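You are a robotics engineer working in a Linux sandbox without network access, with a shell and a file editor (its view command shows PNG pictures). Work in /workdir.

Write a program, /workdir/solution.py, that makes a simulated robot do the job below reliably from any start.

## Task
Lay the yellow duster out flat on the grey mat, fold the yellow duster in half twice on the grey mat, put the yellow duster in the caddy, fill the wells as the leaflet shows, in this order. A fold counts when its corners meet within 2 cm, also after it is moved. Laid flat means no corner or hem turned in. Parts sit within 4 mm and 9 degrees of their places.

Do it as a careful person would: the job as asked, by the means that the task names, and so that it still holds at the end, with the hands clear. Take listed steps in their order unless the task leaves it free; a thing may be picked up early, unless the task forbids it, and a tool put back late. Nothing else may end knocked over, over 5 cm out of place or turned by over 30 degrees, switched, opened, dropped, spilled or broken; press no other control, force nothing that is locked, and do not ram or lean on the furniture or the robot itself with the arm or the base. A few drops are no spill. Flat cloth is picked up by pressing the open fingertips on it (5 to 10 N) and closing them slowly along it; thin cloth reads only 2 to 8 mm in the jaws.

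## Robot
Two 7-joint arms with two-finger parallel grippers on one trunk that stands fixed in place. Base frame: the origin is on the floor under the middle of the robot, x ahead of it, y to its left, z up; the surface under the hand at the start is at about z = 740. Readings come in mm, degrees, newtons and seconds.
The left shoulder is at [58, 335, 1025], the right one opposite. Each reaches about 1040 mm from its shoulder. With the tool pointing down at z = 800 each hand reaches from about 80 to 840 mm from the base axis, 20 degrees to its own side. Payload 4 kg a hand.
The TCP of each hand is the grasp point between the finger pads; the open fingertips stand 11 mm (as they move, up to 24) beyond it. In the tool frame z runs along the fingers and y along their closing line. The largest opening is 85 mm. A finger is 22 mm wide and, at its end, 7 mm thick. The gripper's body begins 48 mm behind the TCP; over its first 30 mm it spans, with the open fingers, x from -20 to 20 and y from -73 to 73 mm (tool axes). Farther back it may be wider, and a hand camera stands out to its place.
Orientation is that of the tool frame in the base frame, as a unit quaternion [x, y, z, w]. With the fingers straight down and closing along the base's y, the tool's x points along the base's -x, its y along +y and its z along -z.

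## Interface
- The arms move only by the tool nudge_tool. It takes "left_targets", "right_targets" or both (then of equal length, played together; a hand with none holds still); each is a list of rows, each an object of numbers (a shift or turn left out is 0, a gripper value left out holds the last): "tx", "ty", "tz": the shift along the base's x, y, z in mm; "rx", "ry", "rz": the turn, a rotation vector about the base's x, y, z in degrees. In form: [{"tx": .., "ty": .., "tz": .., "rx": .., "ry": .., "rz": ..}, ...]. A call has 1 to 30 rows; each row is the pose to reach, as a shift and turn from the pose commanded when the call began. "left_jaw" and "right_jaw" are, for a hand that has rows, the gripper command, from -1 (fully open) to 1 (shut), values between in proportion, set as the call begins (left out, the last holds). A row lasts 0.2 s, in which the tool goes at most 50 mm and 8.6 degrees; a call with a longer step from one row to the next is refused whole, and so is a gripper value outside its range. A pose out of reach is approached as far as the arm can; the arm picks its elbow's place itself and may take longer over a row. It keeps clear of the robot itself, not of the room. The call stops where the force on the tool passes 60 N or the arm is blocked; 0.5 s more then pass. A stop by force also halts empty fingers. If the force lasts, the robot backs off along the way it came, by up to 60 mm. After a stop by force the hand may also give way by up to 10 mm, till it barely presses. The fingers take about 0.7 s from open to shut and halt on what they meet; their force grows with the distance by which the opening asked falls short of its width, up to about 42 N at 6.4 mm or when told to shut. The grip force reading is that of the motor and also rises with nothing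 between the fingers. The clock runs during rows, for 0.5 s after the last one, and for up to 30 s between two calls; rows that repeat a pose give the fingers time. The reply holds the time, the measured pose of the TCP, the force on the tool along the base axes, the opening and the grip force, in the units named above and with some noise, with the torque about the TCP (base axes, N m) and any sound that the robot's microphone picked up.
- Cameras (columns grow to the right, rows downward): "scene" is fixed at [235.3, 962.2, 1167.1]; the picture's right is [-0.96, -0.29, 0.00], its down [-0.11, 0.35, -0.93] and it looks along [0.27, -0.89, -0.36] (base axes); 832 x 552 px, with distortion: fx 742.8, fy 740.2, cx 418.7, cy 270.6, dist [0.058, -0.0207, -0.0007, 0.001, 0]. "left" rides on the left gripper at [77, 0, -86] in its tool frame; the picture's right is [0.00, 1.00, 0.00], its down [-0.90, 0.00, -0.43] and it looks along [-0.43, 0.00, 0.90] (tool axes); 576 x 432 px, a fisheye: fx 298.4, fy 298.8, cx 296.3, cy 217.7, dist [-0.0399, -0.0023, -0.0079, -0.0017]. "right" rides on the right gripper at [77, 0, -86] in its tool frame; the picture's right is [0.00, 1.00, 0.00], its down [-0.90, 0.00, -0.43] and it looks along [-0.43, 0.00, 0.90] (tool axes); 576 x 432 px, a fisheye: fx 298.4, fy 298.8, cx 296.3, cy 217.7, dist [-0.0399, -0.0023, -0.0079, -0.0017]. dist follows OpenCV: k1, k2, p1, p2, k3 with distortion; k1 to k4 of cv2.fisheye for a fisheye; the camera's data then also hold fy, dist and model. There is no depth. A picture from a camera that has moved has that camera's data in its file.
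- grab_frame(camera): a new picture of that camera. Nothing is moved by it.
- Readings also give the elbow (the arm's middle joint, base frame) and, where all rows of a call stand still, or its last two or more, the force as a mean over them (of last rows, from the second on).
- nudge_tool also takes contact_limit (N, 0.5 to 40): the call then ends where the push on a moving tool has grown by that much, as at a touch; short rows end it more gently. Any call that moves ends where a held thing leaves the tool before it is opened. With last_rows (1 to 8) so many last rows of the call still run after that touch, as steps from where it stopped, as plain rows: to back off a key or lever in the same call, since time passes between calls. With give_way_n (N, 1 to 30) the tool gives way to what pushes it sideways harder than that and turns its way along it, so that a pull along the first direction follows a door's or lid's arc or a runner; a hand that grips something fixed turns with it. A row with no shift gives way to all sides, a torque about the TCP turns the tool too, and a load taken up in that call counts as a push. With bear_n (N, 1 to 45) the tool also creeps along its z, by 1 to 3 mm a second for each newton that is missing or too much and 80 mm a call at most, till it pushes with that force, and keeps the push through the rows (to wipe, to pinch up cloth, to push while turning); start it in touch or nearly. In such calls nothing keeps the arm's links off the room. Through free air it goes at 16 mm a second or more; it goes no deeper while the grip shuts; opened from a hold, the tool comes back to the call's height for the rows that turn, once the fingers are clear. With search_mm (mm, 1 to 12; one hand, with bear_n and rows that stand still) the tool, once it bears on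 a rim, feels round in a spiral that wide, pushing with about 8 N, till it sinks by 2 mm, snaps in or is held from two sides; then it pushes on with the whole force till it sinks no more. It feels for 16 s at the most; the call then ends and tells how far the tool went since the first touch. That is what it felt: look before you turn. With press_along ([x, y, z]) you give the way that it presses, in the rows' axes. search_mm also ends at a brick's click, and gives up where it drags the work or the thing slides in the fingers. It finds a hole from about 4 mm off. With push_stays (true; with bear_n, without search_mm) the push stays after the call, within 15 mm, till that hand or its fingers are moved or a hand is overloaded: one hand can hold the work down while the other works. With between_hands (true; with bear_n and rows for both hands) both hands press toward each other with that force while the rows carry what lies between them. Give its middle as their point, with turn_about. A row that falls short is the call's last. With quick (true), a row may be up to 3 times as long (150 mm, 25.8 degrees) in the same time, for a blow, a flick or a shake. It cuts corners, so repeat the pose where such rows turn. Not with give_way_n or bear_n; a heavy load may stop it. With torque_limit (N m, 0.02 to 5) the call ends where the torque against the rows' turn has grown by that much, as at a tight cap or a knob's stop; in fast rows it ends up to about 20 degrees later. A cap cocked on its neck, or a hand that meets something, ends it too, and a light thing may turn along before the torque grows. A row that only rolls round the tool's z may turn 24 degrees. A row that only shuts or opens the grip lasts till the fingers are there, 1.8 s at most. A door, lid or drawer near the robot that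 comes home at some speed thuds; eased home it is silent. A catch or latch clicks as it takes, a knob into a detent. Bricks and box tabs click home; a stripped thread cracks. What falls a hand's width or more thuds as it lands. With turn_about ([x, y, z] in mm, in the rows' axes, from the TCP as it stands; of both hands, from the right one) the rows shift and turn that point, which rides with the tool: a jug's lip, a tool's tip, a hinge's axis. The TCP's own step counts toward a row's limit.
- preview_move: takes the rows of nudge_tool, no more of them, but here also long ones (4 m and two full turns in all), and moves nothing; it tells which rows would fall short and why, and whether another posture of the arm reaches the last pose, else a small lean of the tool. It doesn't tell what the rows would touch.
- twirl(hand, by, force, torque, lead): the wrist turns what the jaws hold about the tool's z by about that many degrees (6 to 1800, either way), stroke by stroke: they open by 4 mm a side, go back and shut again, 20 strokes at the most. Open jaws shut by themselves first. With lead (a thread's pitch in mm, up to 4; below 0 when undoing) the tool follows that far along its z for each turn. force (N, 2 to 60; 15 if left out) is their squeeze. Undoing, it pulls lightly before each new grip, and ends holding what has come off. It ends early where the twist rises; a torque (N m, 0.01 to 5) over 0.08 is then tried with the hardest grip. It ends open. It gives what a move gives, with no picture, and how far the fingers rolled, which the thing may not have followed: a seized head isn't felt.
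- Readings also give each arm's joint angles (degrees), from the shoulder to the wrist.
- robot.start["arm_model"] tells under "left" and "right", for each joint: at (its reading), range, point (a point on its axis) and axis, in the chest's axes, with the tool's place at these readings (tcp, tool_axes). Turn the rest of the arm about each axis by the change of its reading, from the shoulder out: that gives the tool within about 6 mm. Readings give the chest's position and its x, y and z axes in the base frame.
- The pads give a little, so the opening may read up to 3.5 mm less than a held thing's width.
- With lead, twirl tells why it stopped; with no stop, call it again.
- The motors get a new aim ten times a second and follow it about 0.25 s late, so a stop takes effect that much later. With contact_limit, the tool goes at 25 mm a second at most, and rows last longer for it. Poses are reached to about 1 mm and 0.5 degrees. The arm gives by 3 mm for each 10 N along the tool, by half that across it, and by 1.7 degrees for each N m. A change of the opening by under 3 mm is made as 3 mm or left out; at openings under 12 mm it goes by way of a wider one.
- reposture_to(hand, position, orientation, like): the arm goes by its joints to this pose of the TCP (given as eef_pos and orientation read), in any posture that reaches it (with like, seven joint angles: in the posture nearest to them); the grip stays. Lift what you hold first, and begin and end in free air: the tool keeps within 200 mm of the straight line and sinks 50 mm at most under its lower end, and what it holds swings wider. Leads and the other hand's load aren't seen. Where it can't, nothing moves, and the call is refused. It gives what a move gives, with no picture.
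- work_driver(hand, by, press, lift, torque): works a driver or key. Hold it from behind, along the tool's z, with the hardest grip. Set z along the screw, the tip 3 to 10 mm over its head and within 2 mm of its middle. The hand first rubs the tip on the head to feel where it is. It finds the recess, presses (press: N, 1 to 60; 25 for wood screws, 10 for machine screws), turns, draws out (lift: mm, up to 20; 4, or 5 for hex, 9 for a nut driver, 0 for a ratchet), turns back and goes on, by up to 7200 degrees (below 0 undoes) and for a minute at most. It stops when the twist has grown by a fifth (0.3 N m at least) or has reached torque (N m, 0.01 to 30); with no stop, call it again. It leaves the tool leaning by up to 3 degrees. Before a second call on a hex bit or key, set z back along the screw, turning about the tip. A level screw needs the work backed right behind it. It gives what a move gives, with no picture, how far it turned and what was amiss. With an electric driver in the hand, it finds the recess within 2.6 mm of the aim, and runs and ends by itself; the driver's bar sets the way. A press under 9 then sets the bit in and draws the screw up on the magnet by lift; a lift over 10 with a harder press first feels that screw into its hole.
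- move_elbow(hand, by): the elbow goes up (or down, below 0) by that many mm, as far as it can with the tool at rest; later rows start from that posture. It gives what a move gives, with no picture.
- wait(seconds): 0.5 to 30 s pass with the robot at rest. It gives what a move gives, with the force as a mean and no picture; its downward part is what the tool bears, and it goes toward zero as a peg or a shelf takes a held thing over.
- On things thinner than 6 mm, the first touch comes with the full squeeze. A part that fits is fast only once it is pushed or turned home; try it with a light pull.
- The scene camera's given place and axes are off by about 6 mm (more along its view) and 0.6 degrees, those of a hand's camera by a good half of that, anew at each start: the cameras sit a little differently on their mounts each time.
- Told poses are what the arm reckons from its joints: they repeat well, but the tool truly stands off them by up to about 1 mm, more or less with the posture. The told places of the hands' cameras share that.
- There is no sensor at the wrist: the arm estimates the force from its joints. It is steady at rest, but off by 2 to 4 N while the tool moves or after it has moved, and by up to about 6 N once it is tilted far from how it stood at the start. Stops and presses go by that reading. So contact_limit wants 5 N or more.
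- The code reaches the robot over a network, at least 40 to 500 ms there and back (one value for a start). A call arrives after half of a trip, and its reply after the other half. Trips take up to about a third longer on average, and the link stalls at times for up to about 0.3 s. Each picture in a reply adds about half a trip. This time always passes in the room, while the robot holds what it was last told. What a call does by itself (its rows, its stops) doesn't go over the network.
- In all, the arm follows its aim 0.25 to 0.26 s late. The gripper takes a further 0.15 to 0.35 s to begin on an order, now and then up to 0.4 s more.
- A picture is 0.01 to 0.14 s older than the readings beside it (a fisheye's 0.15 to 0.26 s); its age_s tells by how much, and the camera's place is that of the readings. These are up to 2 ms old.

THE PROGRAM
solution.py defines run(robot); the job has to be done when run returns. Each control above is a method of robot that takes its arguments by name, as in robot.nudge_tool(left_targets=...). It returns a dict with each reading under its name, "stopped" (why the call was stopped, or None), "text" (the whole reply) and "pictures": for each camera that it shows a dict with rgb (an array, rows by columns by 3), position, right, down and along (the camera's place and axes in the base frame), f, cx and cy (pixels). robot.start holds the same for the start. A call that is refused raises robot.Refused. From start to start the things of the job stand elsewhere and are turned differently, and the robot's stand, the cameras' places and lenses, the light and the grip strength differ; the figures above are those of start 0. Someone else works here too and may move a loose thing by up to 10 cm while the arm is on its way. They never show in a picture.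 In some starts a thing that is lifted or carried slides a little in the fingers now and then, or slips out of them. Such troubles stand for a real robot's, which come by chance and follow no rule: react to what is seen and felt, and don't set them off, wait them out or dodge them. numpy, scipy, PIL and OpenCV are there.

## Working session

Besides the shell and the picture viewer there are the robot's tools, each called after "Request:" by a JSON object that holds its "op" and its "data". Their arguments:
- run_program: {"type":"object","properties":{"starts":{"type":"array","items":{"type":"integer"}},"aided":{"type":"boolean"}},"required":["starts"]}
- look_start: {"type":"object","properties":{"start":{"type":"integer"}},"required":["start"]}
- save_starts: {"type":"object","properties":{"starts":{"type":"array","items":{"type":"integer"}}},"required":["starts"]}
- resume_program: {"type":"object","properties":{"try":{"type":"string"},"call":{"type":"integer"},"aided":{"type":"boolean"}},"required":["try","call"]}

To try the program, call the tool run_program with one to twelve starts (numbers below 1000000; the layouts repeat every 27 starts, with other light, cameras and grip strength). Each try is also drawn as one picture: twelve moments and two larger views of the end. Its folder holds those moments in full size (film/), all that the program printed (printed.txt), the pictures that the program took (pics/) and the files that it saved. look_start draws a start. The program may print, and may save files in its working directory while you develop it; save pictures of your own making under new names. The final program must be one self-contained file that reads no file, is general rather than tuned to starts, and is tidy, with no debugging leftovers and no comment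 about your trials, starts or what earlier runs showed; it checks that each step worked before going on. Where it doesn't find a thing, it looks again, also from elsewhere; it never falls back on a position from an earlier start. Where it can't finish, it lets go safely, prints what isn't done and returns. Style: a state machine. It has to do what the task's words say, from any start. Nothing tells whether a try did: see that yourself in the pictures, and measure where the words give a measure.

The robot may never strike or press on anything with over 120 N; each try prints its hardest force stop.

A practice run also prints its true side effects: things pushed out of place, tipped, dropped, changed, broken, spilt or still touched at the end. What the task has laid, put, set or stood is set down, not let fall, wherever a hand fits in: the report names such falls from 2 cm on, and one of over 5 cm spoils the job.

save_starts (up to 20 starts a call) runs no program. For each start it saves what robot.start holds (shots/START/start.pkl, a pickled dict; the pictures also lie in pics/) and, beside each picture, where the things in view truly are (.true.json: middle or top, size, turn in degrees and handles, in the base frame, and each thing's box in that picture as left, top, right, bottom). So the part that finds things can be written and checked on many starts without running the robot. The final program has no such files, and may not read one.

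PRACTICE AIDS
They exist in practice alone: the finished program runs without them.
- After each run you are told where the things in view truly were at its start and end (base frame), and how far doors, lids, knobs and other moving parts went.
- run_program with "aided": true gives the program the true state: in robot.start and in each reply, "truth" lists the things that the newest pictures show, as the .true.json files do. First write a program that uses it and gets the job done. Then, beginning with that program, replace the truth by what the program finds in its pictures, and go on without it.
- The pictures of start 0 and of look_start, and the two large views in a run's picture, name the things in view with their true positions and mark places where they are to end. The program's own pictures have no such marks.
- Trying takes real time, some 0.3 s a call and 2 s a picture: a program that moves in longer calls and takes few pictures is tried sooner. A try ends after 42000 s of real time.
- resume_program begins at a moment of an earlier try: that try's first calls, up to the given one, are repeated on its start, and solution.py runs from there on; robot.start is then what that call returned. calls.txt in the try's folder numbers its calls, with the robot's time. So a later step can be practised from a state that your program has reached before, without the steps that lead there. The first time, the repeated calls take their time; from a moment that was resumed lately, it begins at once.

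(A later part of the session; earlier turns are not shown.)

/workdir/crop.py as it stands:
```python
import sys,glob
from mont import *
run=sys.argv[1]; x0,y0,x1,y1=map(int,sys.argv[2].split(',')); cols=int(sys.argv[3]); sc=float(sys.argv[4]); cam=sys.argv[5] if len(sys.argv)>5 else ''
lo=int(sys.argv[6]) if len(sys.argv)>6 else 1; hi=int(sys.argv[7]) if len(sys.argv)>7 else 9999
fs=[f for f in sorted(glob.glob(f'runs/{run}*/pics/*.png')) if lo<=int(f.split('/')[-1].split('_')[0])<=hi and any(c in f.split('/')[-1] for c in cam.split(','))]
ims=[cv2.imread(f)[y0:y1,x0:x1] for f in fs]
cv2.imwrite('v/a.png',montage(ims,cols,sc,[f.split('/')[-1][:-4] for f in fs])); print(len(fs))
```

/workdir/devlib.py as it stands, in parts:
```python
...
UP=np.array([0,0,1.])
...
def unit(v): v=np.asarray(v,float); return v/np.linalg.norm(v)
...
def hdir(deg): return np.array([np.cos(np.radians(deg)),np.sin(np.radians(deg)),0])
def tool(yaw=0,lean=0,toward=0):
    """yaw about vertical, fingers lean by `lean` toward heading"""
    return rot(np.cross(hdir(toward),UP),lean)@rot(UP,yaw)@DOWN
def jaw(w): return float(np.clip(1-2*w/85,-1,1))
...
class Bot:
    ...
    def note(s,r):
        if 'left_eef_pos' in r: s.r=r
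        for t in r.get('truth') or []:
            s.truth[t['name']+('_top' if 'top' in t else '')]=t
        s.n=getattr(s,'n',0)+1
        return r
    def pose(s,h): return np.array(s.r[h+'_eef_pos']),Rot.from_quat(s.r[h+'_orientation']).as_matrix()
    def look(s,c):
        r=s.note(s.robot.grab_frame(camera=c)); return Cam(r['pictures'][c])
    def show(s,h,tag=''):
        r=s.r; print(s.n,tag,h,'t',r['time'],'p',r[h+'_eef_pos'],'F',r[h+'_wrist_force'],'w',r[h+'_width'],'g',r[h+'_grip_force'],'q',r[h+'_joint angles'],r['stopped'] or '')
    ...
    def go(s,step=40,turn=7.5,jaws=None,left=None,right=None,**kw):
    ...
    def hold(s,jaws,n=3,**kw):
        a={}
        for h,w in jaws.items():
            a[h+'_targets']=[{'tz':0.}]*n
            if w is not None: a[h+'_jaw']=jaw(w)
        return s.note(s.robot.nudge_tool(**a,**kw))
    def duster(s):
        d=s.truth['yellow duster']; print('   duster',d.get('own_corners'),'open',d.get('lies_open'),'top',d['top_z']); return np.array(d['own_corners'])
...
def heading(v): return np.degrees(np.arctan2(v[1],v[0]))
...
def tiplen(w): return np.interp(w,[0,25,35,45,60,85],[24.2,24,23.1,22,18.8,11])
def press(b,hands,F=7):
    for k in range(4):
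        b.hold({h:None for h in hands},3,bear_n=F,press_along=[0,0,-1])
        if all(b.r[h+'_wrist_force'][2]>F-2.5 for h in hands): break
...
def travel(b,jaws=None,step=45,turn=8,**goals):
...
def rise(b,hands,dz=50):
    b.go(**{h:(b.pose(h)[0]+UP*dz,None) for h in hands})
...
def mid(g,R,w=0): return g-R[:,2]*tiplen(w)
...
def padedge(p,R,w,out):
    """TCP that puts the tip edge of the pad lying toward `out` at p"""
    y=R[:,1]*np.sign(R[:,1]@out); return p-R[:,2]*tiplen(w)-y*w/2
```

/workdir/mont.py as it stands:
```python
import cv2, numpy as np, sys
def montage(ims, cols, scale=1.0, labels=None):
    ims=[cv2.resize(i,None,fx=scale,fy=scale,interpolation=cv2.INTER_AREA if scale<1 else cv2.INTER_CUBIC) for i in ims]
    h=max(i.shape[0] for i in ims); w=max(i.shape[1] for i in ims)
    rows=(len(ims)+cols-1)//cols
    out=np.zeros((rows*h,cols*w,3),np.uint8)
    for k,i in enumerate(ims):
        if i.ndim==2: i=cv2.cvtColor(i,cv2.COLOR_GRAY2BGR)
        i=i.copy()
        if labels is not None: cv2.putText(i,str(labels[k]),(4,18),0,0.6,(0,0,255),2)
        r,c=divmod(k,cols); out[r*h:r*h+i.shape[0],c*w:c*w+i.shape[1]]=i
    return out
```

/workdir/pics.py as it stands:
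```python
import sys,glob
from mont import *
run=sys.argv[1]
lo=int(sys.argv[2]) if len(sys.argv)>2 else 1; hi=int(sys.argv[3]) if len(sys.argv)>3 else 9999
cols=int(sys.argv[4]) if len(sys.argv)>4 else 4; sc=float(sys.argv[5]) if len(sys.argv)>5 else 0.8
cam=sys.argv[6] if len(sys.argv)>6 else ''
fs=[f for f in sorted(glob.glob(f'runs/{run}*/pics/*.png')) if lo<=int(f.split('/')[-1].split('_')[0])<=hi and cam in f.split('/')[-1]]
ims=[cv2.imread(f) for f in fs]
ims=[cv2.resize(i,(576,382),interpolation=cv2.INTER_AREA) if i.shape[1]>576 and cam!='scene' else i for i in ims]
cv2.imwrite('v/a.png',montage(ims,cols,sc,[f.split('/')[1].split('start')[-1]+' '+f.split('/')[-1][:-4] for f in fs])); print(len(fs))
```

View /workdir/v/a.png

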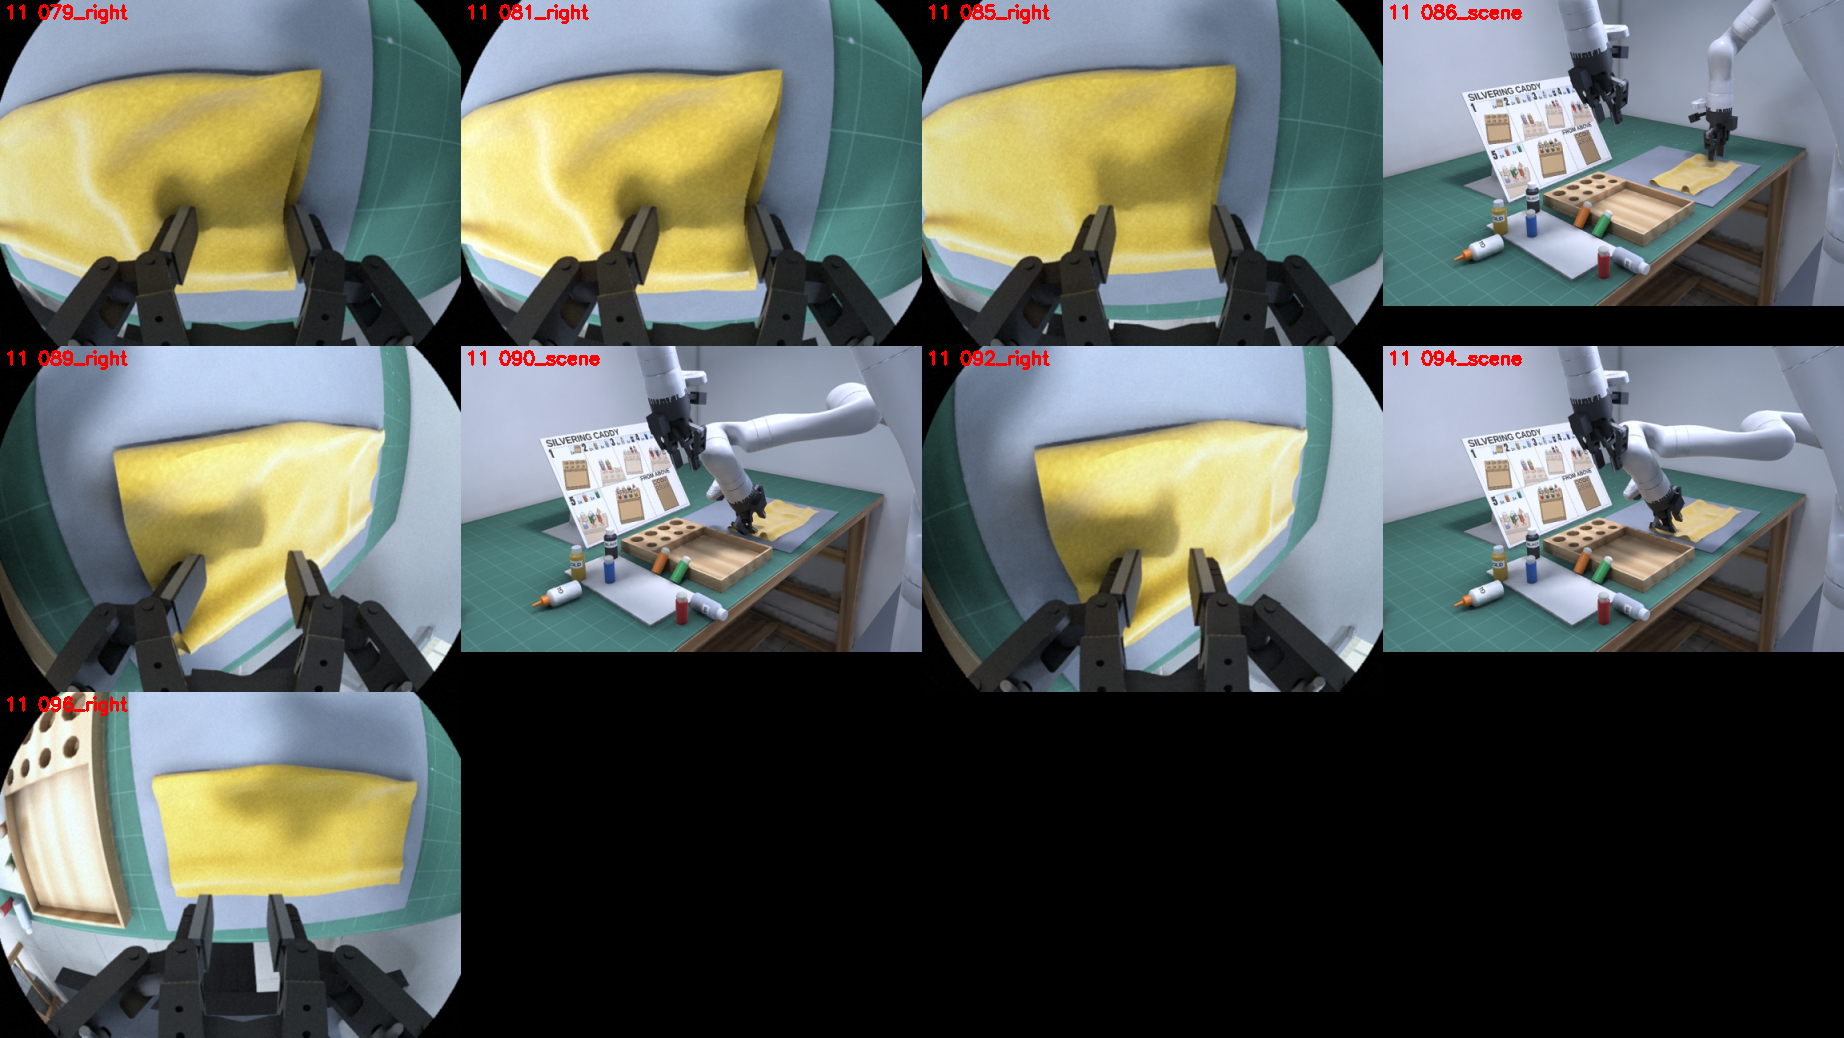

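Request:
{"op": "resume_program", "data": {"try": "020_start11", "call": 60, "aided": true}}

```text
start 11: the program ran to its end; ended at 115 s after 15 calls; force stops 0; side effects: none; picture: runs/029_start11/film.png
truly, at the start (base frame, mm): yellow duster middle [735.0, -456.0, 741.0], its own corners [[940.0, -536.0, 741.0], [815.0, -261.0, 742.0], [538.0, -385.0, 741.0], [680.0, -540.0, 749.0]], 98% lying open; grey mat top [595.0, -100.0, 744.0], turned -86.0 degrees; caddy top [531.0, 220.0, 746.0], turned -90.0 degrees; caddy middle [580.0, 220.0, 755.0], turned -90.0 degrees; silver paint bottle middle [399.0, 395.0, 755.0], turned -94.0 degrees; gold paint bottle middle [690.0, 477.0, 783.0], turned -159.0 degrees; black paint bottle middle [715.0, 368.0, 783.0], turned -123.0 degrees; white glue bottle middle [648.0, 558.0, 757.0], turned -7.0 degrees; red paint dauber middle [423.0, 445.0, 770.0], turned -60.0 degrees; blue paint dauber middle [628.0, 443.0, 776.0], turned 170.0 degrees; green paint dauber middle [520.0, 338.0, 769.0], turned 103.0 degrees; orange paint dauber middle [580.0, 337.0, 770.0], turned 56.0 degrees; grey mat middle [595.0, -100.0, 742.0], turned -86.0 degrees; bottle board middle [595.0, 422.0, 743.0], turned -93.0 degrees
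truly, at the end (base frame, mm): yellow duster middle [538.0, -24.0, 750.0], its own corners [[478.0, -39.0, 757.0], [469.0, 41.0, 745.0], [454.0, 43.0, 745.0], [482.0, 57.0, 762.0]], 26% lying open; grey mat top [595.0, -100.0, 744.0], turned -86.0 degrees; caddy top [531.0, 220.0, 746.0], turned -90.0 degrees; caddy middle [580.0, 220.0, 755.0], turned -90.0 degrees; silver paint bottle middle [399.0, 395.0, 755.0], turned -94.0 degrees; gold paint bottle middle [690.0, 477.0, 783.0], turned -159.0 degrees; black paint bottle middle [715.0, 368.0, 783.0], turned -123.0 degrees; white glue bottle middle [648.0, 558.0, 757.0], turned -7.0 degrees; red paint dauber middle [423.0, 445.0, 770.0], turned -60.0 degrees; blue paint dauber middle [628.0, 443.0, 776.0], turned 170.0 degrees; green paint dauber middle [520.0, 338.0, 769.0], turned 103.0 degrees; orange paint dauber middle [580.0, 337.0, 770.0], turned 56.0 degrees; grey mat middle [595.0, -100.0, 742.0], turned -86.0 degrees; bottle board middle [595.0, 422.0, 743.0], turned -93.0 degrees; caddy leaflet middle [908.0, 171.0, 873.0], turned -87.0 degrees
   duster [[495.0, -249.0, 760.0], [469.0, 41.0, 745.0], [468.0, 39.0, 745.0], [501.0, -253.0, 759.0]] open 0.46 top 771.0
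   duster [[474.0, -124.0, 816.0], [469.0, 41.0, 745.0], [467.0, 38.0, 746.0], [479.0, -133.0, 816.0]] open 0.33 top 826.0
   duster [[484.0, -55.0, 755.0], [469.0, 41.0, 745.0], [459.0, 37.0, 747.0], [476.0, -2.0, 767.0]] open 0.25 top 776.0
9  right t 107.4 p [539.2, 15.3, 773.1] F [1.1, 1.0, -3.0] w 8.1 g 33.0 q [51.4, 82.2, 18.0, 21.1, 10.0, 105.9, -43.3] 
   duster [[479.0, -46.0, 754.0], [469.0, 41.0, 745.0], [455.0, 38.0, 745.0], [478.0, 31.0, 776.0]] open 0.26 top 777.0
   duster [[478.0, -39.0, 757.0], [469.0, 41.0, 745.0], [454.0, 43.0, 745.0], [482.0, 57.0, 762.0]] open 0.26 top 774.0
```

```bash
cd /workdir; python pics.py 029 81 999 4 0.8
```

```text
8
```

View /workdir/v/a.png

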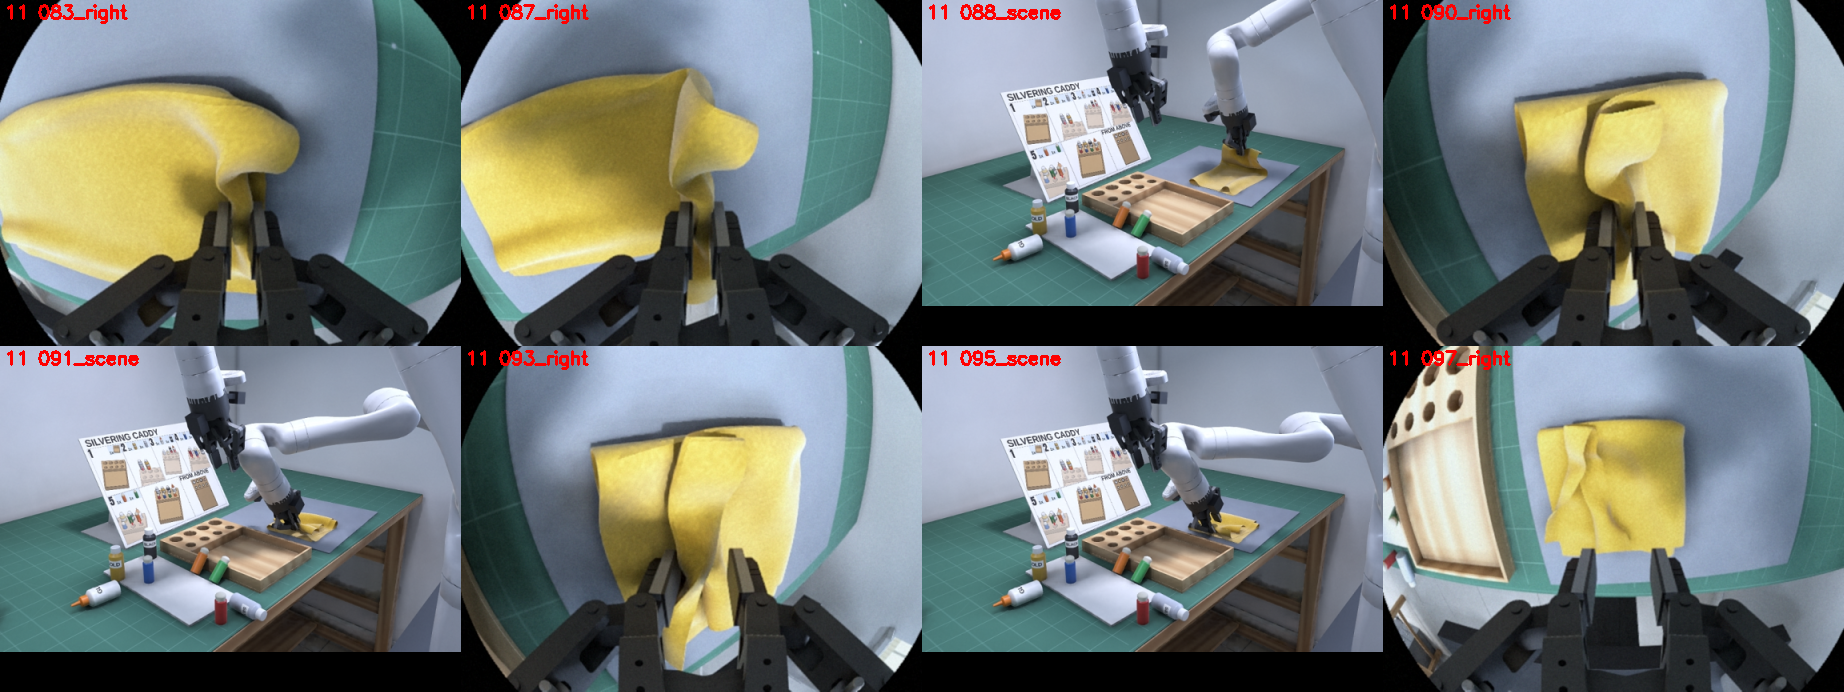

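```bash
cd /workdir; cat >> devlib.py <<'E'
def squeeze(b,h,w,shift,F=7):
    a={h+'_targets':[dict(tx=float(shift[0]*k),ty=float(shift[1]*k)) for k in (.5,1,1)],h+'_jaw':jaw(w)}
    b.note(b.robot.nudge_tool(**a,bear_n=F,press_along=[0,0,-1])); b.show(h,'sq %d'%w)
E
cat > solution.py <<'E'
import sys; sys.path.insert(0,'/workdir')
from devlib import *
def run(robot):
    b=Bot(robot); b.hold({'left':None},1); b.look('left')
    M=np.array(b.truth['grey mat']['centre']); C=b.duster()
    ey=unit((C[1]+C[2]-C[0]-C[3])*[1,1,0]); ex=np.cross(ey,UP); yw=heading(ex)
    E=(C[0]+C[3])/2+ex*65; E[2]=744; h='right'; w=44; lam=4
    R=tool(yw+180,lam,yw+90)
    at=lambda y,z: (padedge(E+ey*y+UP*z,R,w,-ey),R)
    travel(b,left=(E+[0,550,250],tool(90,20,-90)),right=at(-6,60),jaws={h:w})
    b.go(right=at(-6,3)); press(b,[h],7); b.show(h); b.look(h)
    for w1 in (34,24,14,0):
        squeeze(b,h,w1,ey*(w-w1)/2*0.8); w=w1; b.look(h); b.duster()
    rise(b,[h],30); b.look(h); b.show(h); b.duster()
E
```

```text
(no output)
```

Request:
{"op": "resume_program", "data": {"try": "017_start11", "call": 46, "aided": true}}

```text
start 11: the program ran to its end; ended at 94 s after 16 calls; force stops 0; side effects: sk cloth is still touched; picture: runs/030_start11/film.png
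truly, at the start (base frame, mm): yellow duster middle [735.0, -456.0, 741.0], its own corners [[940.0, -536.0, 741.0], [815.0, -261.0, 742.0], [538.0, -385.0, 741.0], [680.0, -540.0, 749.0]], 98% lying open; grey mat top [595.0, -100.0, 744.0], turned -86.0 degrees; caddy top [531.0, 220.0, 746.0], turned -90.0 degrees; caddy middle [580.0, 220.0, 755.0], turned -90.0 degrees; silver paint bottle middle [399.0, 395.0, 755.0], turned -94.0 degrees; gold paint bottle middle [690.0, 477.0, 783.0], turned -159.0 degrees; black paint bottle middle [715.0, 368.0, 783.0], turned -123.0 degrees; white glue bottle middle [648.0, 558.0, 757.0], turned -7.0 degrees; red paint dauber middle [423.0, 445.0, 770.0], turned -60.0 degrees; blue paint dauber middle [628.0, 443.0, 776.0], turned 170.0 degrees; green paint dauber middle [520.0, 338.0, 769.0], turned 103.0 degrees; orange paint dauber middle [580.0, 337.0, 770.0], turned 56.0 degrees; grey mat middle [595.0, -100.0, 742.0], turned -86.0 degrees; bottle board middle [595.0, 422.0, 743.0], turned -93.0 degrees
truly, at the end (base frame, mm): yellow duster middle [539.0, -102.0, 749.0], its own corners [[472.0, -250.0, 745.0], [469.0, 42.0, 745.0], [464.0, 38.0, 745.0], [507.0, -249.0, 744.0]], 49% lying open; grey mat top [595.0, -100.0, 744.0], turned -86.0 degrees; caddy top [531.0, 220.0, 746.0], turned -90.0 degrees; caddy middle [580.0, 220.0, 755.0], turned -90.0 degrees; silver paint bottle middle [399.0, 395.0, 755.0], turned -94.0 degrees; gold paint bottle middle [690.0, 477.0, 783.0], turned -159.0 degrees; black paint bottle middle [715.0, 368.0, 783.0], turned -123.0 degrees; white glue bottle middle [648.0, 558.0, 757.0], turned -7.0 degrees; red paint dauber middle [423.0, 445.0, 770.0], turned -60.0 degrees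; blue paint dauber middle [628.0, 443.0, 776.0], turned 170.0 degrees; green paint dauber middle [520.0, 338.0, 769.0], turned 103.0 degrees; orange paint dauber middle [580.0, 337.0, 770.0], turned 56.0 degrees; grey mat middle [595.0, -100.0, 742.0], turned -86.0 degrees; bottle board middle [595.0, 422.0, 743.0], turned -93.0 degrees; caddy leaflet middle [908.0, 171.0, 873.0], turned -87.0 degrees
   duster [[471.0, -258.0, 745.0], [469.0, 41.0, 745.0], [469.0, 40.0, 746.0], [475.0, -259.0, 746.0]] open 0.51 top 762.0
5  right t 85.0 p [538.2, -244.5, 767.1] F [-3.7, -2.6, 10.4] w 44.7 g 2.1 q [7.5, 44.3, -0.3, 98.5, -5.8, 37.1, -2.3] 
7 sq 34 right t 86.8 p [538.7, -244.9, 768.2] F [-3.1, -7.9, 7.0] w 35.1 g 4.7 q [7.7, 44.1, 0.0, 98.5, -5.8, 37.1, -2.8] 
   duster [[471.0, -257.0, 744.0], [469.0, 41.0, 744.0], [469.0, 40.0, 746.0], [475.0, -259.0, 745.0]] open 0.51 top 762.0
9 sq 24 right t 88.5 p [539.3, -240.6, 768.5] F [-0.6, -7.8, 7.5] w 24.9 g 4.2 q [8.3, 44.1, 0.0, 98.4, -5.8, 37.0, -3.0] 
   duster [[471.0, -257.0, 744.0], [469.0, 41.0, 744.0], [469.0, 40.0, 745.0], [476.0, -258.0, 746.0]] open 0.51 top 762.0
11 sq 14 right t 90.2 p [539.5, -234.0, 768.9] F [0.9, -5.3, 5.9] w 15.3 g 5.5 q [8.9, 44.2, 0.1, 98.1, -6.0, 37.3, -3.8] 
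   duster [[473.0, -250.0, 745.0], [469.0, 42.0, 745.0], [470.0, 40.0, 746.0], [487.0, -258.0, 745.0]] open 0.49 top 763.0
13 sq 0 right t 92.4 p [539.8, -226.6, 769.5] F [1.7, -1.7, 6.5] w 1.5 g 38.5 q [9.1, 44.1, -0.5, 98.3, -6.3, 36.8, -3.7] 
   duster [[473.0, -244.0, 745.0], [469.0, 42.0, 745.0], [464.0, 38.0, 745.0], [500.0, -256.0, 745.0]] open 0.49 top 761.0
16  right t 93.8 p [537.3, -225.7, 794.4] F [-0.1, 0.0, -1.6] w 1.5 g 38.7 q [9.5, 41.5, -0.2, 97.5, -6.0, 40.6, -4.4] 
   duster [[472.0, -250.0, 745.0], [469.0, 42.0, 745.0], [464.0, 38.0, 745.0], [507.0, -249.0, 745.0]] open 0.49 top 783.0
```

```bash
cd /workdir; python crop.py 030 160,60,480,380 3 1.5 right 63
```

```text
6
```

View /workdir/v/a.png

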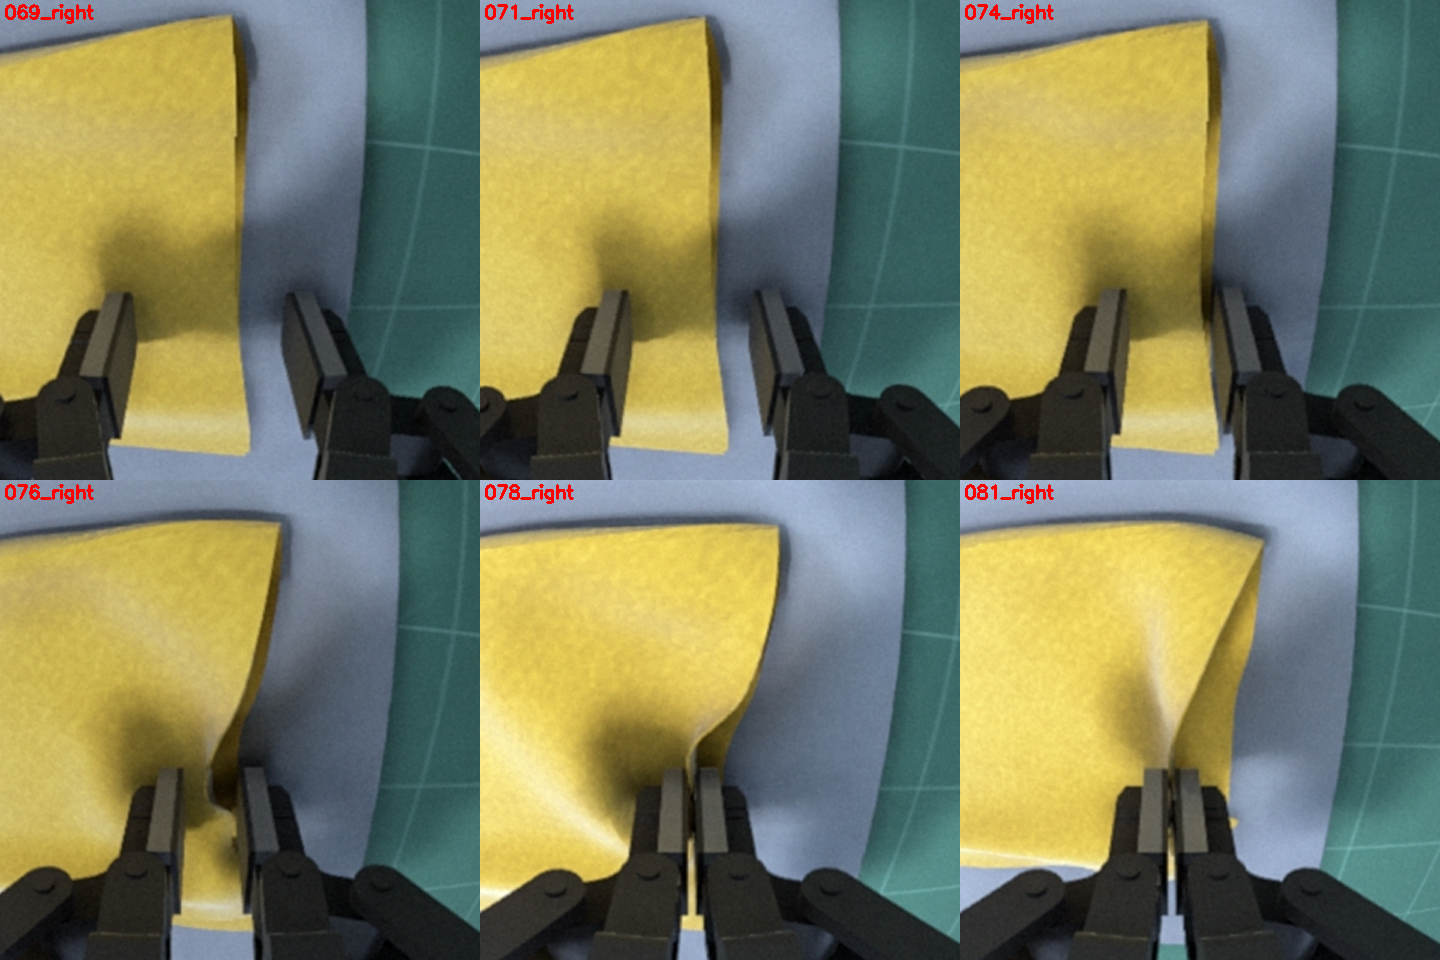

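```bash
cd /workdir; tail -2 runs/029_start11/calls.txt; cat > solution.py <<'E'
import sys; sys.path.insert(0,'/workdir')
from devlib import *
def run(robot):
    b=Bot(robot); h='right'; b.hold({h:None},1); b.look(h); C=b.duster()
    R=tool(180); g=np.array([515,-62,748.])
    b.go(right=[(mid(g+UP*40,R),R),(mid(g+UP*3,R),R)],jaws={h:0}); press(b,[h],5); b.show(h); b.look(h)
    p=b.pose(h)[0]+UP*2
    b.go(right=(p,R))
    for y in (25,50,75,100,125):
        b.go(right=(p+[0,y,0],R),step=6); b.show(h); b.look(h); b.duster()
    rise(b,[h],40)
    travel(b,right=([540,-30,900],tool(180)),jaws={h:85}); b.look(h); b.duster()
E
```

```text
74 114.6 s nudge_tool
75 114.9 s grab_frame
```

Request:
{"op": "resume_program", "data": {"try": "029_start11", "call": 75, "aided": true}}

```text
start 11: the program ran to its end; ended at 135 s after 19 calls; force stops 0; side effects: none; picture: runs/031_start11/film.png
truly, at the start (base frame, mm): yellow duster middle [735.0, -456.0, 741.0], its own corners [[940.0, -536.0, 741.0], [815.0, -261.0, 742.0], [538.0, -385.0, 741.0], [680.0, -540.0, 749.0]], 98% lying open; grey mat top [595.0, -100.0, 744.0], turned -86.0 degrees; caddy top [531.0, 220.0, 746.0], turned -90.0 degrees; caddy middle [580.0, 220.0, 755.0], turned -90.0 degrees; silver paint bottle middle [399.0, 395.0, 755.0], turned -94.0 degrees; gold paint bottle middle [690.0, 477.0, 783.0], turned -159.0 degrees; black paint bottle middle [715.0, 368.0, 783.0], turned -123.0 degrees; white glue bottle middle [648.0, 558.0, 757.0], turned -7.0 degrees; red paint dauber middle [423.0, 445.0, 770.0], turned -60.0 degrees; blue paint dauber middle [628.0, 443.0, 776.0], turned 170.0 degrees; green paint dauber middle [520.0, 338.0, 769.0], turned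 103.0 degrees; orange paint dauber middle [580.0, 337.0, 770.0], turned 56.0 degrees; grey mat middle [595.0, -100.0, 742.0], turned -86.0 degrees; bottle board middle [595.0, 422.0, 743.0], turned -93.0 degrees
truly, at the end (base frame, mm): yellow duster middle [537.0, 6.0, 754.0], its own corners [[483.0, 117.0, 741.0], [469.0, 41.0, 745.0], [454.0, 43.0, 745.0], [474.0, 71.0, 747.0]], 26% lying open; grey mat top [595.0, -100.0, 744.0], turned -86.0 degrees; caddy top [531.0, 220.0, 746.0], turned -90.0 degrees; caddy middle [580.0, 220.0, 755.0], turned -90.0 degrees; silver paint bottle middle [399.0, 395.0, 755.0], turned -94.0 degrees; gold paint bottle middle [690.0, 477.0, 783.0], turned -159.0 degrees; black paint bottle middle [715.0, 368.0, 783.0], turned -123.0 degrees; white glue bottle middle [648.0, 558.0, 757.0], turned -7.0 degrees; red paint dauber middle [423.0, 445.0, 770.0], turned -60.0 degrees; blue paint dauber middle [628.0, 443.0, 776.0], turned 170.0 degrees; green paint dauber middle [520.0, 338.0, 769.0], turned 103.0 degrees; orange paint dauber middle [580.0, 337.0, 770.0], turned 56.0 degrees; grey mat middle [595.0, -100.0, 742.0], turned -86.0 degrees; bottle board middle [595.0, 422.0, 743.0], turned -93.0 degrees; caddy leaflet middle [908.0, 171.0, 873.0], turned -87.0 degrees
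   duster [[478.0, -39.0, 757.0], [469.0, 41.0, 745.0], [454.0, 43.0, 745.0], [482.0, 57.0, 762.0]] open 0.26 top 774.0
4  right t 119.2 p [515.3, -62.4, 770.1] F [-1.4, -0.5, 8.2] w 0.0 g 31.3 q [35.0, 47.8, 7.8, 89.0, -8.4, 43.7, -23.7] 
7  right t 122.3 p [514.6, -37.8, 770.7] F [0.2, -0.8, -2.0] w 0.0 g 31.2 q [37.4, 48.9, 8.1, 86.0, -8.4, 45.7, -26.1] 
   duster [[473.0, -15.0, 752.0], [469.0, 41.0, 745.0], [454.0, 43.0, 745.0], [481.0, 59.0, 761.0]] open 0.25 top 775.0
9  right t 124.4 p [515.7, -12.0, 771.9] F [0.3, 0.1, -0.1] w 0.0 g 31.3 q [39.0, 50.3, 8.0, 82.4, -8.8, 48.0, -28.0] 
   duster [[467.0, 1.0, 758.0], [469.0, 41.0, 745.0], [454.0, 43.0, 745.0], [478.0, 61.0, 757.0]] open 0.23 top 792.0
11  right t 126.5 p [514.9, 13.1, 772.1] F [0.6, -0.9, -1.1] w 0.0 g 30.7 q [41.6, 51.7, 8.5, 78.9, -8.6, 49.9, -30.7] 
   duster [[466.0, 32.0, 758.0], [469.0, 41.0, 744.0], [454.0, 43.0, 745.0], [475.0, 66.0, 751.0]] open 0.21 top 800.0
13  right t 128.7 p [515.7, 37.2, 771.7] F [0.2, -1.7, -0.3] w 0.0 g 31.1 q [43.3, 53.4, 8.7, 75.0, -8.7, 52.2, -32.7] 
   duster [[483.0, 117.0, 741.0], [469.0, 41.0, 745.0], [454.0, 43.0, 745.0], [474.0, 71.0, 745.0]] open 0.25 top 801.0
15  right t 130.8 p [514.9, 62.4, 772.6] F [0.9, -0.3, -2.5] w 0.0 g 31.4 q [45.1, 55.1, 8.9, 70.8, -8.8, 54.7, -34.8] 
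   duster [[483.0, 117.0, 741.0], [469.0, 41.0, 745.0], [454.0, 43.0, 745.0], [474.0, 71.0, 746.0]] open 0.24 top 802.0
   duster [[483.0, 117.0, 741.0], [469.0, 41.0, 745.0], [454.0, 43.0, 745.0], [474.0, 71.0, 747.0]] open 0.26 top 799.0
```

```bash
cd /workdir; python crop.py 031 100,40,480,380 4 1.15 right 98
```

```text
9
```

View /workdir/v/a.png

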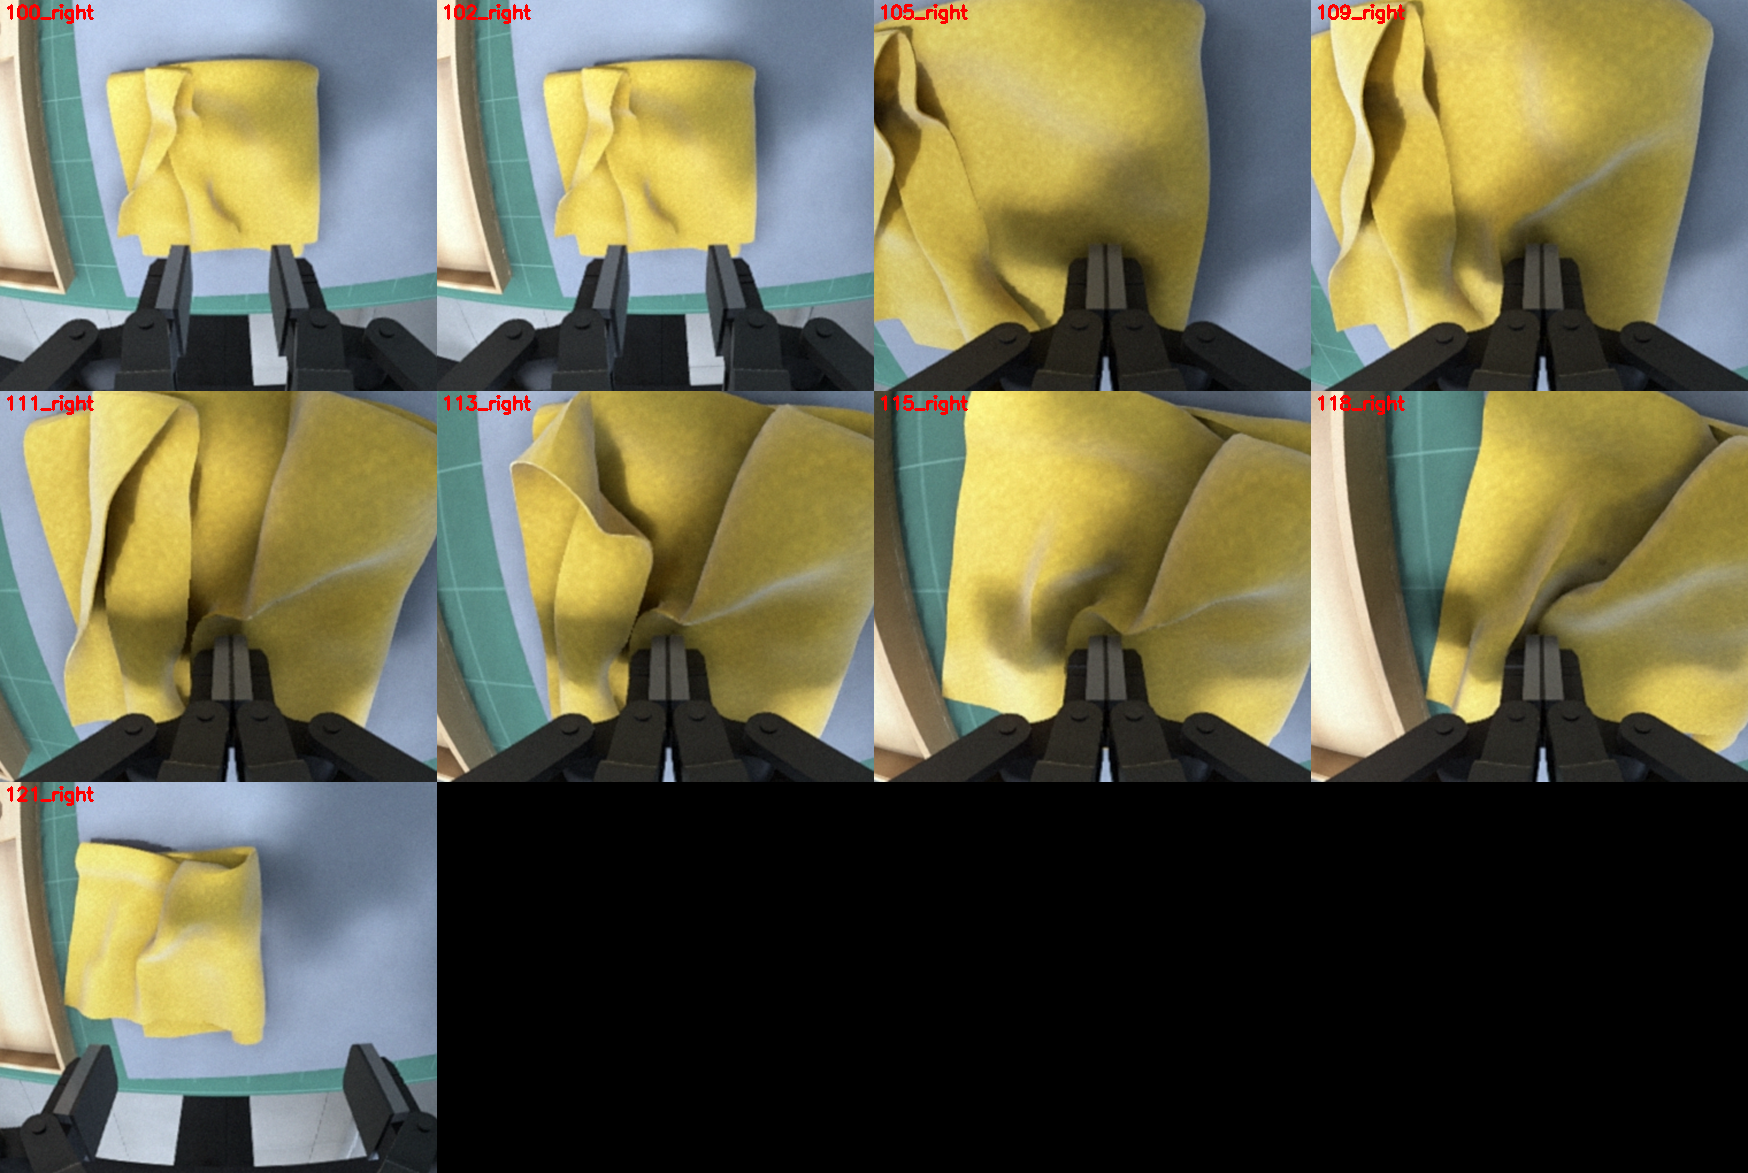

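```bash
cd /workdir; cat > solution.py <<'E'
import sys; sys.path.insert(0,'/workdir')
from devlib import *
def run(robot):
    b=Bot(robot); b.hold({'left':None},1); b.look('left')
    M=np.array(b.truth['grey mat']['centre']); C=b.duster()
    ey=hdir(94); ex=np.cross(ey,UP); yw=heading(ex)
    E=M-ey*180+ex*((C[0]-M)@ex+70); E[2]=744; h='right'; w=50; lam=22
    R=tool(yw+180,lam,yw+90); off=np.zeros(3)
    at=lambda y,z: (padedge(E+ey*y+UP*z,R,w,-ey)+off,R)
    travel(b,left=(E+[0,550,250],tool(90,20,-90)),right=at(-12,60),jaws={h:w})
    b.go(right=at(-12,1)); press(b,[h],4); b.show(h); 
    dz=b.pose(h)[0][2]-at(-12,-4+7*np.sin(np.radians(lam)))[0][2]; print('dz',dz); off[2]=dz+0.9
    def rel():
        p,Q=b.pose(h); y=Q[:,1]*np.sign(Q[:,1]@-ey); q=p+Q[:,2]*tiplen(w)+y*w/2-E-off; print('   pad',round(q@ey,1),round(q[2],1))
    b.go(right=[at(-12,3),at(-8,-1.3)],step=2); rel(); b.look(h)
    for y,z in ((-2,-1.3),(1,-.6),(4,1.2),(8,4),(13,7),(20,9),(30,6)):
        b.go(right=at(y,z),step=1.5); rel(); b.show(h); b.look(h); b.duster()
E
```

```text
(no output)
```

Request:
{"op": "resume_program", "data": {"try": "026_start11", "call": 47, "aided": true}}

```text
start 11: the program ran to its end; ended at 103 s after 21 calls; force stops 0; side effects: sk cloth is still touched; picture: runs/032_start11/film.png
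truly, at the start (base frame, mm): yellow duster middle [735.0, -456.0, 741.0], its own corners [[940.0, -536.0, 741.0], [815.0, -261.0, 742.0], [538.0, -385.0, 741.0], [680.0, -540.0, 749.0]], 98% lying open; grey mat top [595.0, -100.0, 744.0], turned -86.0 degrees; caddy top [531.0, 220.0, 746.0], turned -90.0 degrees; caddy middle [580.0, 220.0, 755.0], turned -90.0 degrees; silver paint bottle middle [399.0, 395.0, 755.0], turned -94.0 degrees; gold paint bottle middle [690.0, 477.0, 783.0], turned -159.0 degrees; black paint bottle middle [715.0, 368.0, 783.0], turned -123.0 degrees; white glue bottle middle [648.0, 558.0, 757.0], turned -7.0 degrees; red paint dauber middle [423.0, 445.0, 770.0], turned -60.0 degrees; blue paint dauber middle [628.0, 443.0, 776.0], turned 170.0 degrees; green paint dauber middle [520.0, 338.0, 769.0], turned 103.0 degrees; orange paint dauber middle [580.0, 337.0, 770.0], turned 56.0 degrees; grey mat middle [595.0, -100.0, 742.0], turned -86.0 degrees; bottle board middle [595.0, 422.0, 743.0], turned -93.0 degrees
truly, at the end (base frame, mm): yellow duster middle [539.0, -134.0, 748.0], its own corners [[478.0, -275.0, 770.0], [469.0, 10.0, 745.0], [455.0, 2.0, 745.0], [474.0, -275.0, 770.0]], 48% lying open; grey mat top [594.0, -97.0, 744.0], turned -87.0 degrees; caddy top [531.0, 220.0, 746.0], turned -90.0 degrees; caddy middle [580.0, 220.0, 755.0], turned -90.0 degrees; silver paint bottle middle [399.0, 395.0, 755.0], turned -94.0 degrees; gold paint bottle middle [690.0, 477.0, 783.0], turned -159.0 degrees; black paint bottle middle [715.0, 368.0, 783.0], turned -123.0 degrees; white glue bottle middle [648.0, 558.0, 757.0], turned -7.0 degrees; red paint dauber middle [423.0, 445.0, 770.0], turned -60.0 degrees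; blue paint dauber middle [628.0, 443.0, 776.0], turned 170.0 degrees; green paint dauber middle [520.0, 338.0, 769.0], turned 103.0 degrees; orange paint dauber middle [580.0, 337.0, 770.0], turned 56.0 degrees; grey mat middle [594.0, -97.0, 742.0], turned -87.0 degrees; bottle board middle [595.0, 422.0, 743.0], turned -93.0 degrees; caddy leaflet middle [908.0, 171.0, 873.0], turned -87.0 degrees
   duster [[474.0, -293.0, 745.0], [469.0, 7.0, 745.0], [455.0, -1.0, 745.0], [477.0, -291.0, 746.0]] open 0.5 top 760.0
5  right t 86.7 p [543.3, -281.9, 770.0] F [-2.5, -2.6, 3.1] w 50.4 g 0.6 q [-14.4, 47.9, -10.5, 96.3, -20.3, 42.2, 26.8] 
dz -1.3964596782406034
   pad -9.9 -1.6
   pad -1.6 -1.4
8  right t 90.9 p [543.1, -270.3, 770.9] F [-1.9, -4.0, 4.1] w 50.4 g 2.3 q [-13.4, 47.9, -10.8, 96.2, -20.5, 42.1, 26.0] 
   duster [[474.0, -293.0, 745.0], [469.0, 7.0, 745.0], [455.0, -1.0, 745.0], [477.0, -291.0, 746.0]] open 0.5 top 760.0
   pad 1.4 -1.7
10  right t 92.4 p [542.0, -267.4, 770.6] F [1.0, -4.1, 2.9] w 50.7 g 1.3 q [-13.2, 47.8, -10.9, 96.6, -20.7, 41.8, 25.9] 
   duster [[474.0, -293.0, 745.0], [469.0, 7.0, 745.0], [455.0, -1.0, 745.0], [478.0, -291.0, 746.0]] open 0.5 top 760.0
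   pad 3.4 -1.0
12  right t 94.2 p [541.5, -265.5, 771.3] F [-1.6, -4.8, 0.9] w 50.7 g 2.3 q [-12.9, 47.8, -10.8, 96.7, -21.0, 41.8, 25.2] 
   duster [[473.0, -291.0, 745.0], [469.0, 9.0, 745.0], [455.0, 1.0, 745.0], [477.0, -289.0, 746.0]] open 0.5 top 761.0
   pad 10.6 4.8
14  right t 96.3 p [541.5, -258.3, 777.1] F [-1.1, -1.2, -2.1] w 50.1 g 0.1 q [-12.5, 47.2, -11.1, 96.7, -21.0, 42.2, 25.0] 
   duster [[474.0, -289.0, 745.0], [469.0, 10.0, 745.0], [455.0, 2.0, 745.0], [478.0, -287.0, 746.0]] open 0.5 top 761.0
   pad 12.5 6.9
16  right t 98.0 p [542.7, -256.1, 779.2] F [-0.5, -0.6, -0.9] w 50.1 g 0.1 q [-11.9, 46.7, -10.9, 96.8, -20.9, 41.9, 24.5] 
   duster [[475.0, -290.0, 745.0], [469.0, 10.0, 745.0], [455.0, 2.0, 745.0], [478.0, -287.0, 746.0]] open 0.5 top 761.0
   pad 20.6 9.3
18  right t 100.3 p [540.8, -248.2, 781.6] F [1.6, -1.6, -0.3] w 50.1 g 0.0 q [-10.9, 46.6, -10.8, 96.6, -20.9, 42.6, 23.3] 
   duster [[475.0, -289.0, 754.0], [469.0, 10.0, 745.0], [455.0, 2.0, 745.0], [476.0, -284.0, 753.0]] open 0.49 top 767.0
   pad 30.0 6.0
20  right t 102.8 p [540.2, -238.8, 778.3] F [0.9, -1.7, -0.3] w 50.1 g 0.1 q [-10.1, 46.5, -11.2, 97.6, -21.4, 40.6, 23.1] 
   duster [[478.0, -275.0, 770.0], [469.0, 10.0, 745.0], [455.0, 2.0, 745.0], [474.0, -275.0, 770.0]] open 0.48 top 773.0
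```

```bash
cd /workdir; python crop.py 032 220,130,440,350 4 2 right 63
```

```text
8
```

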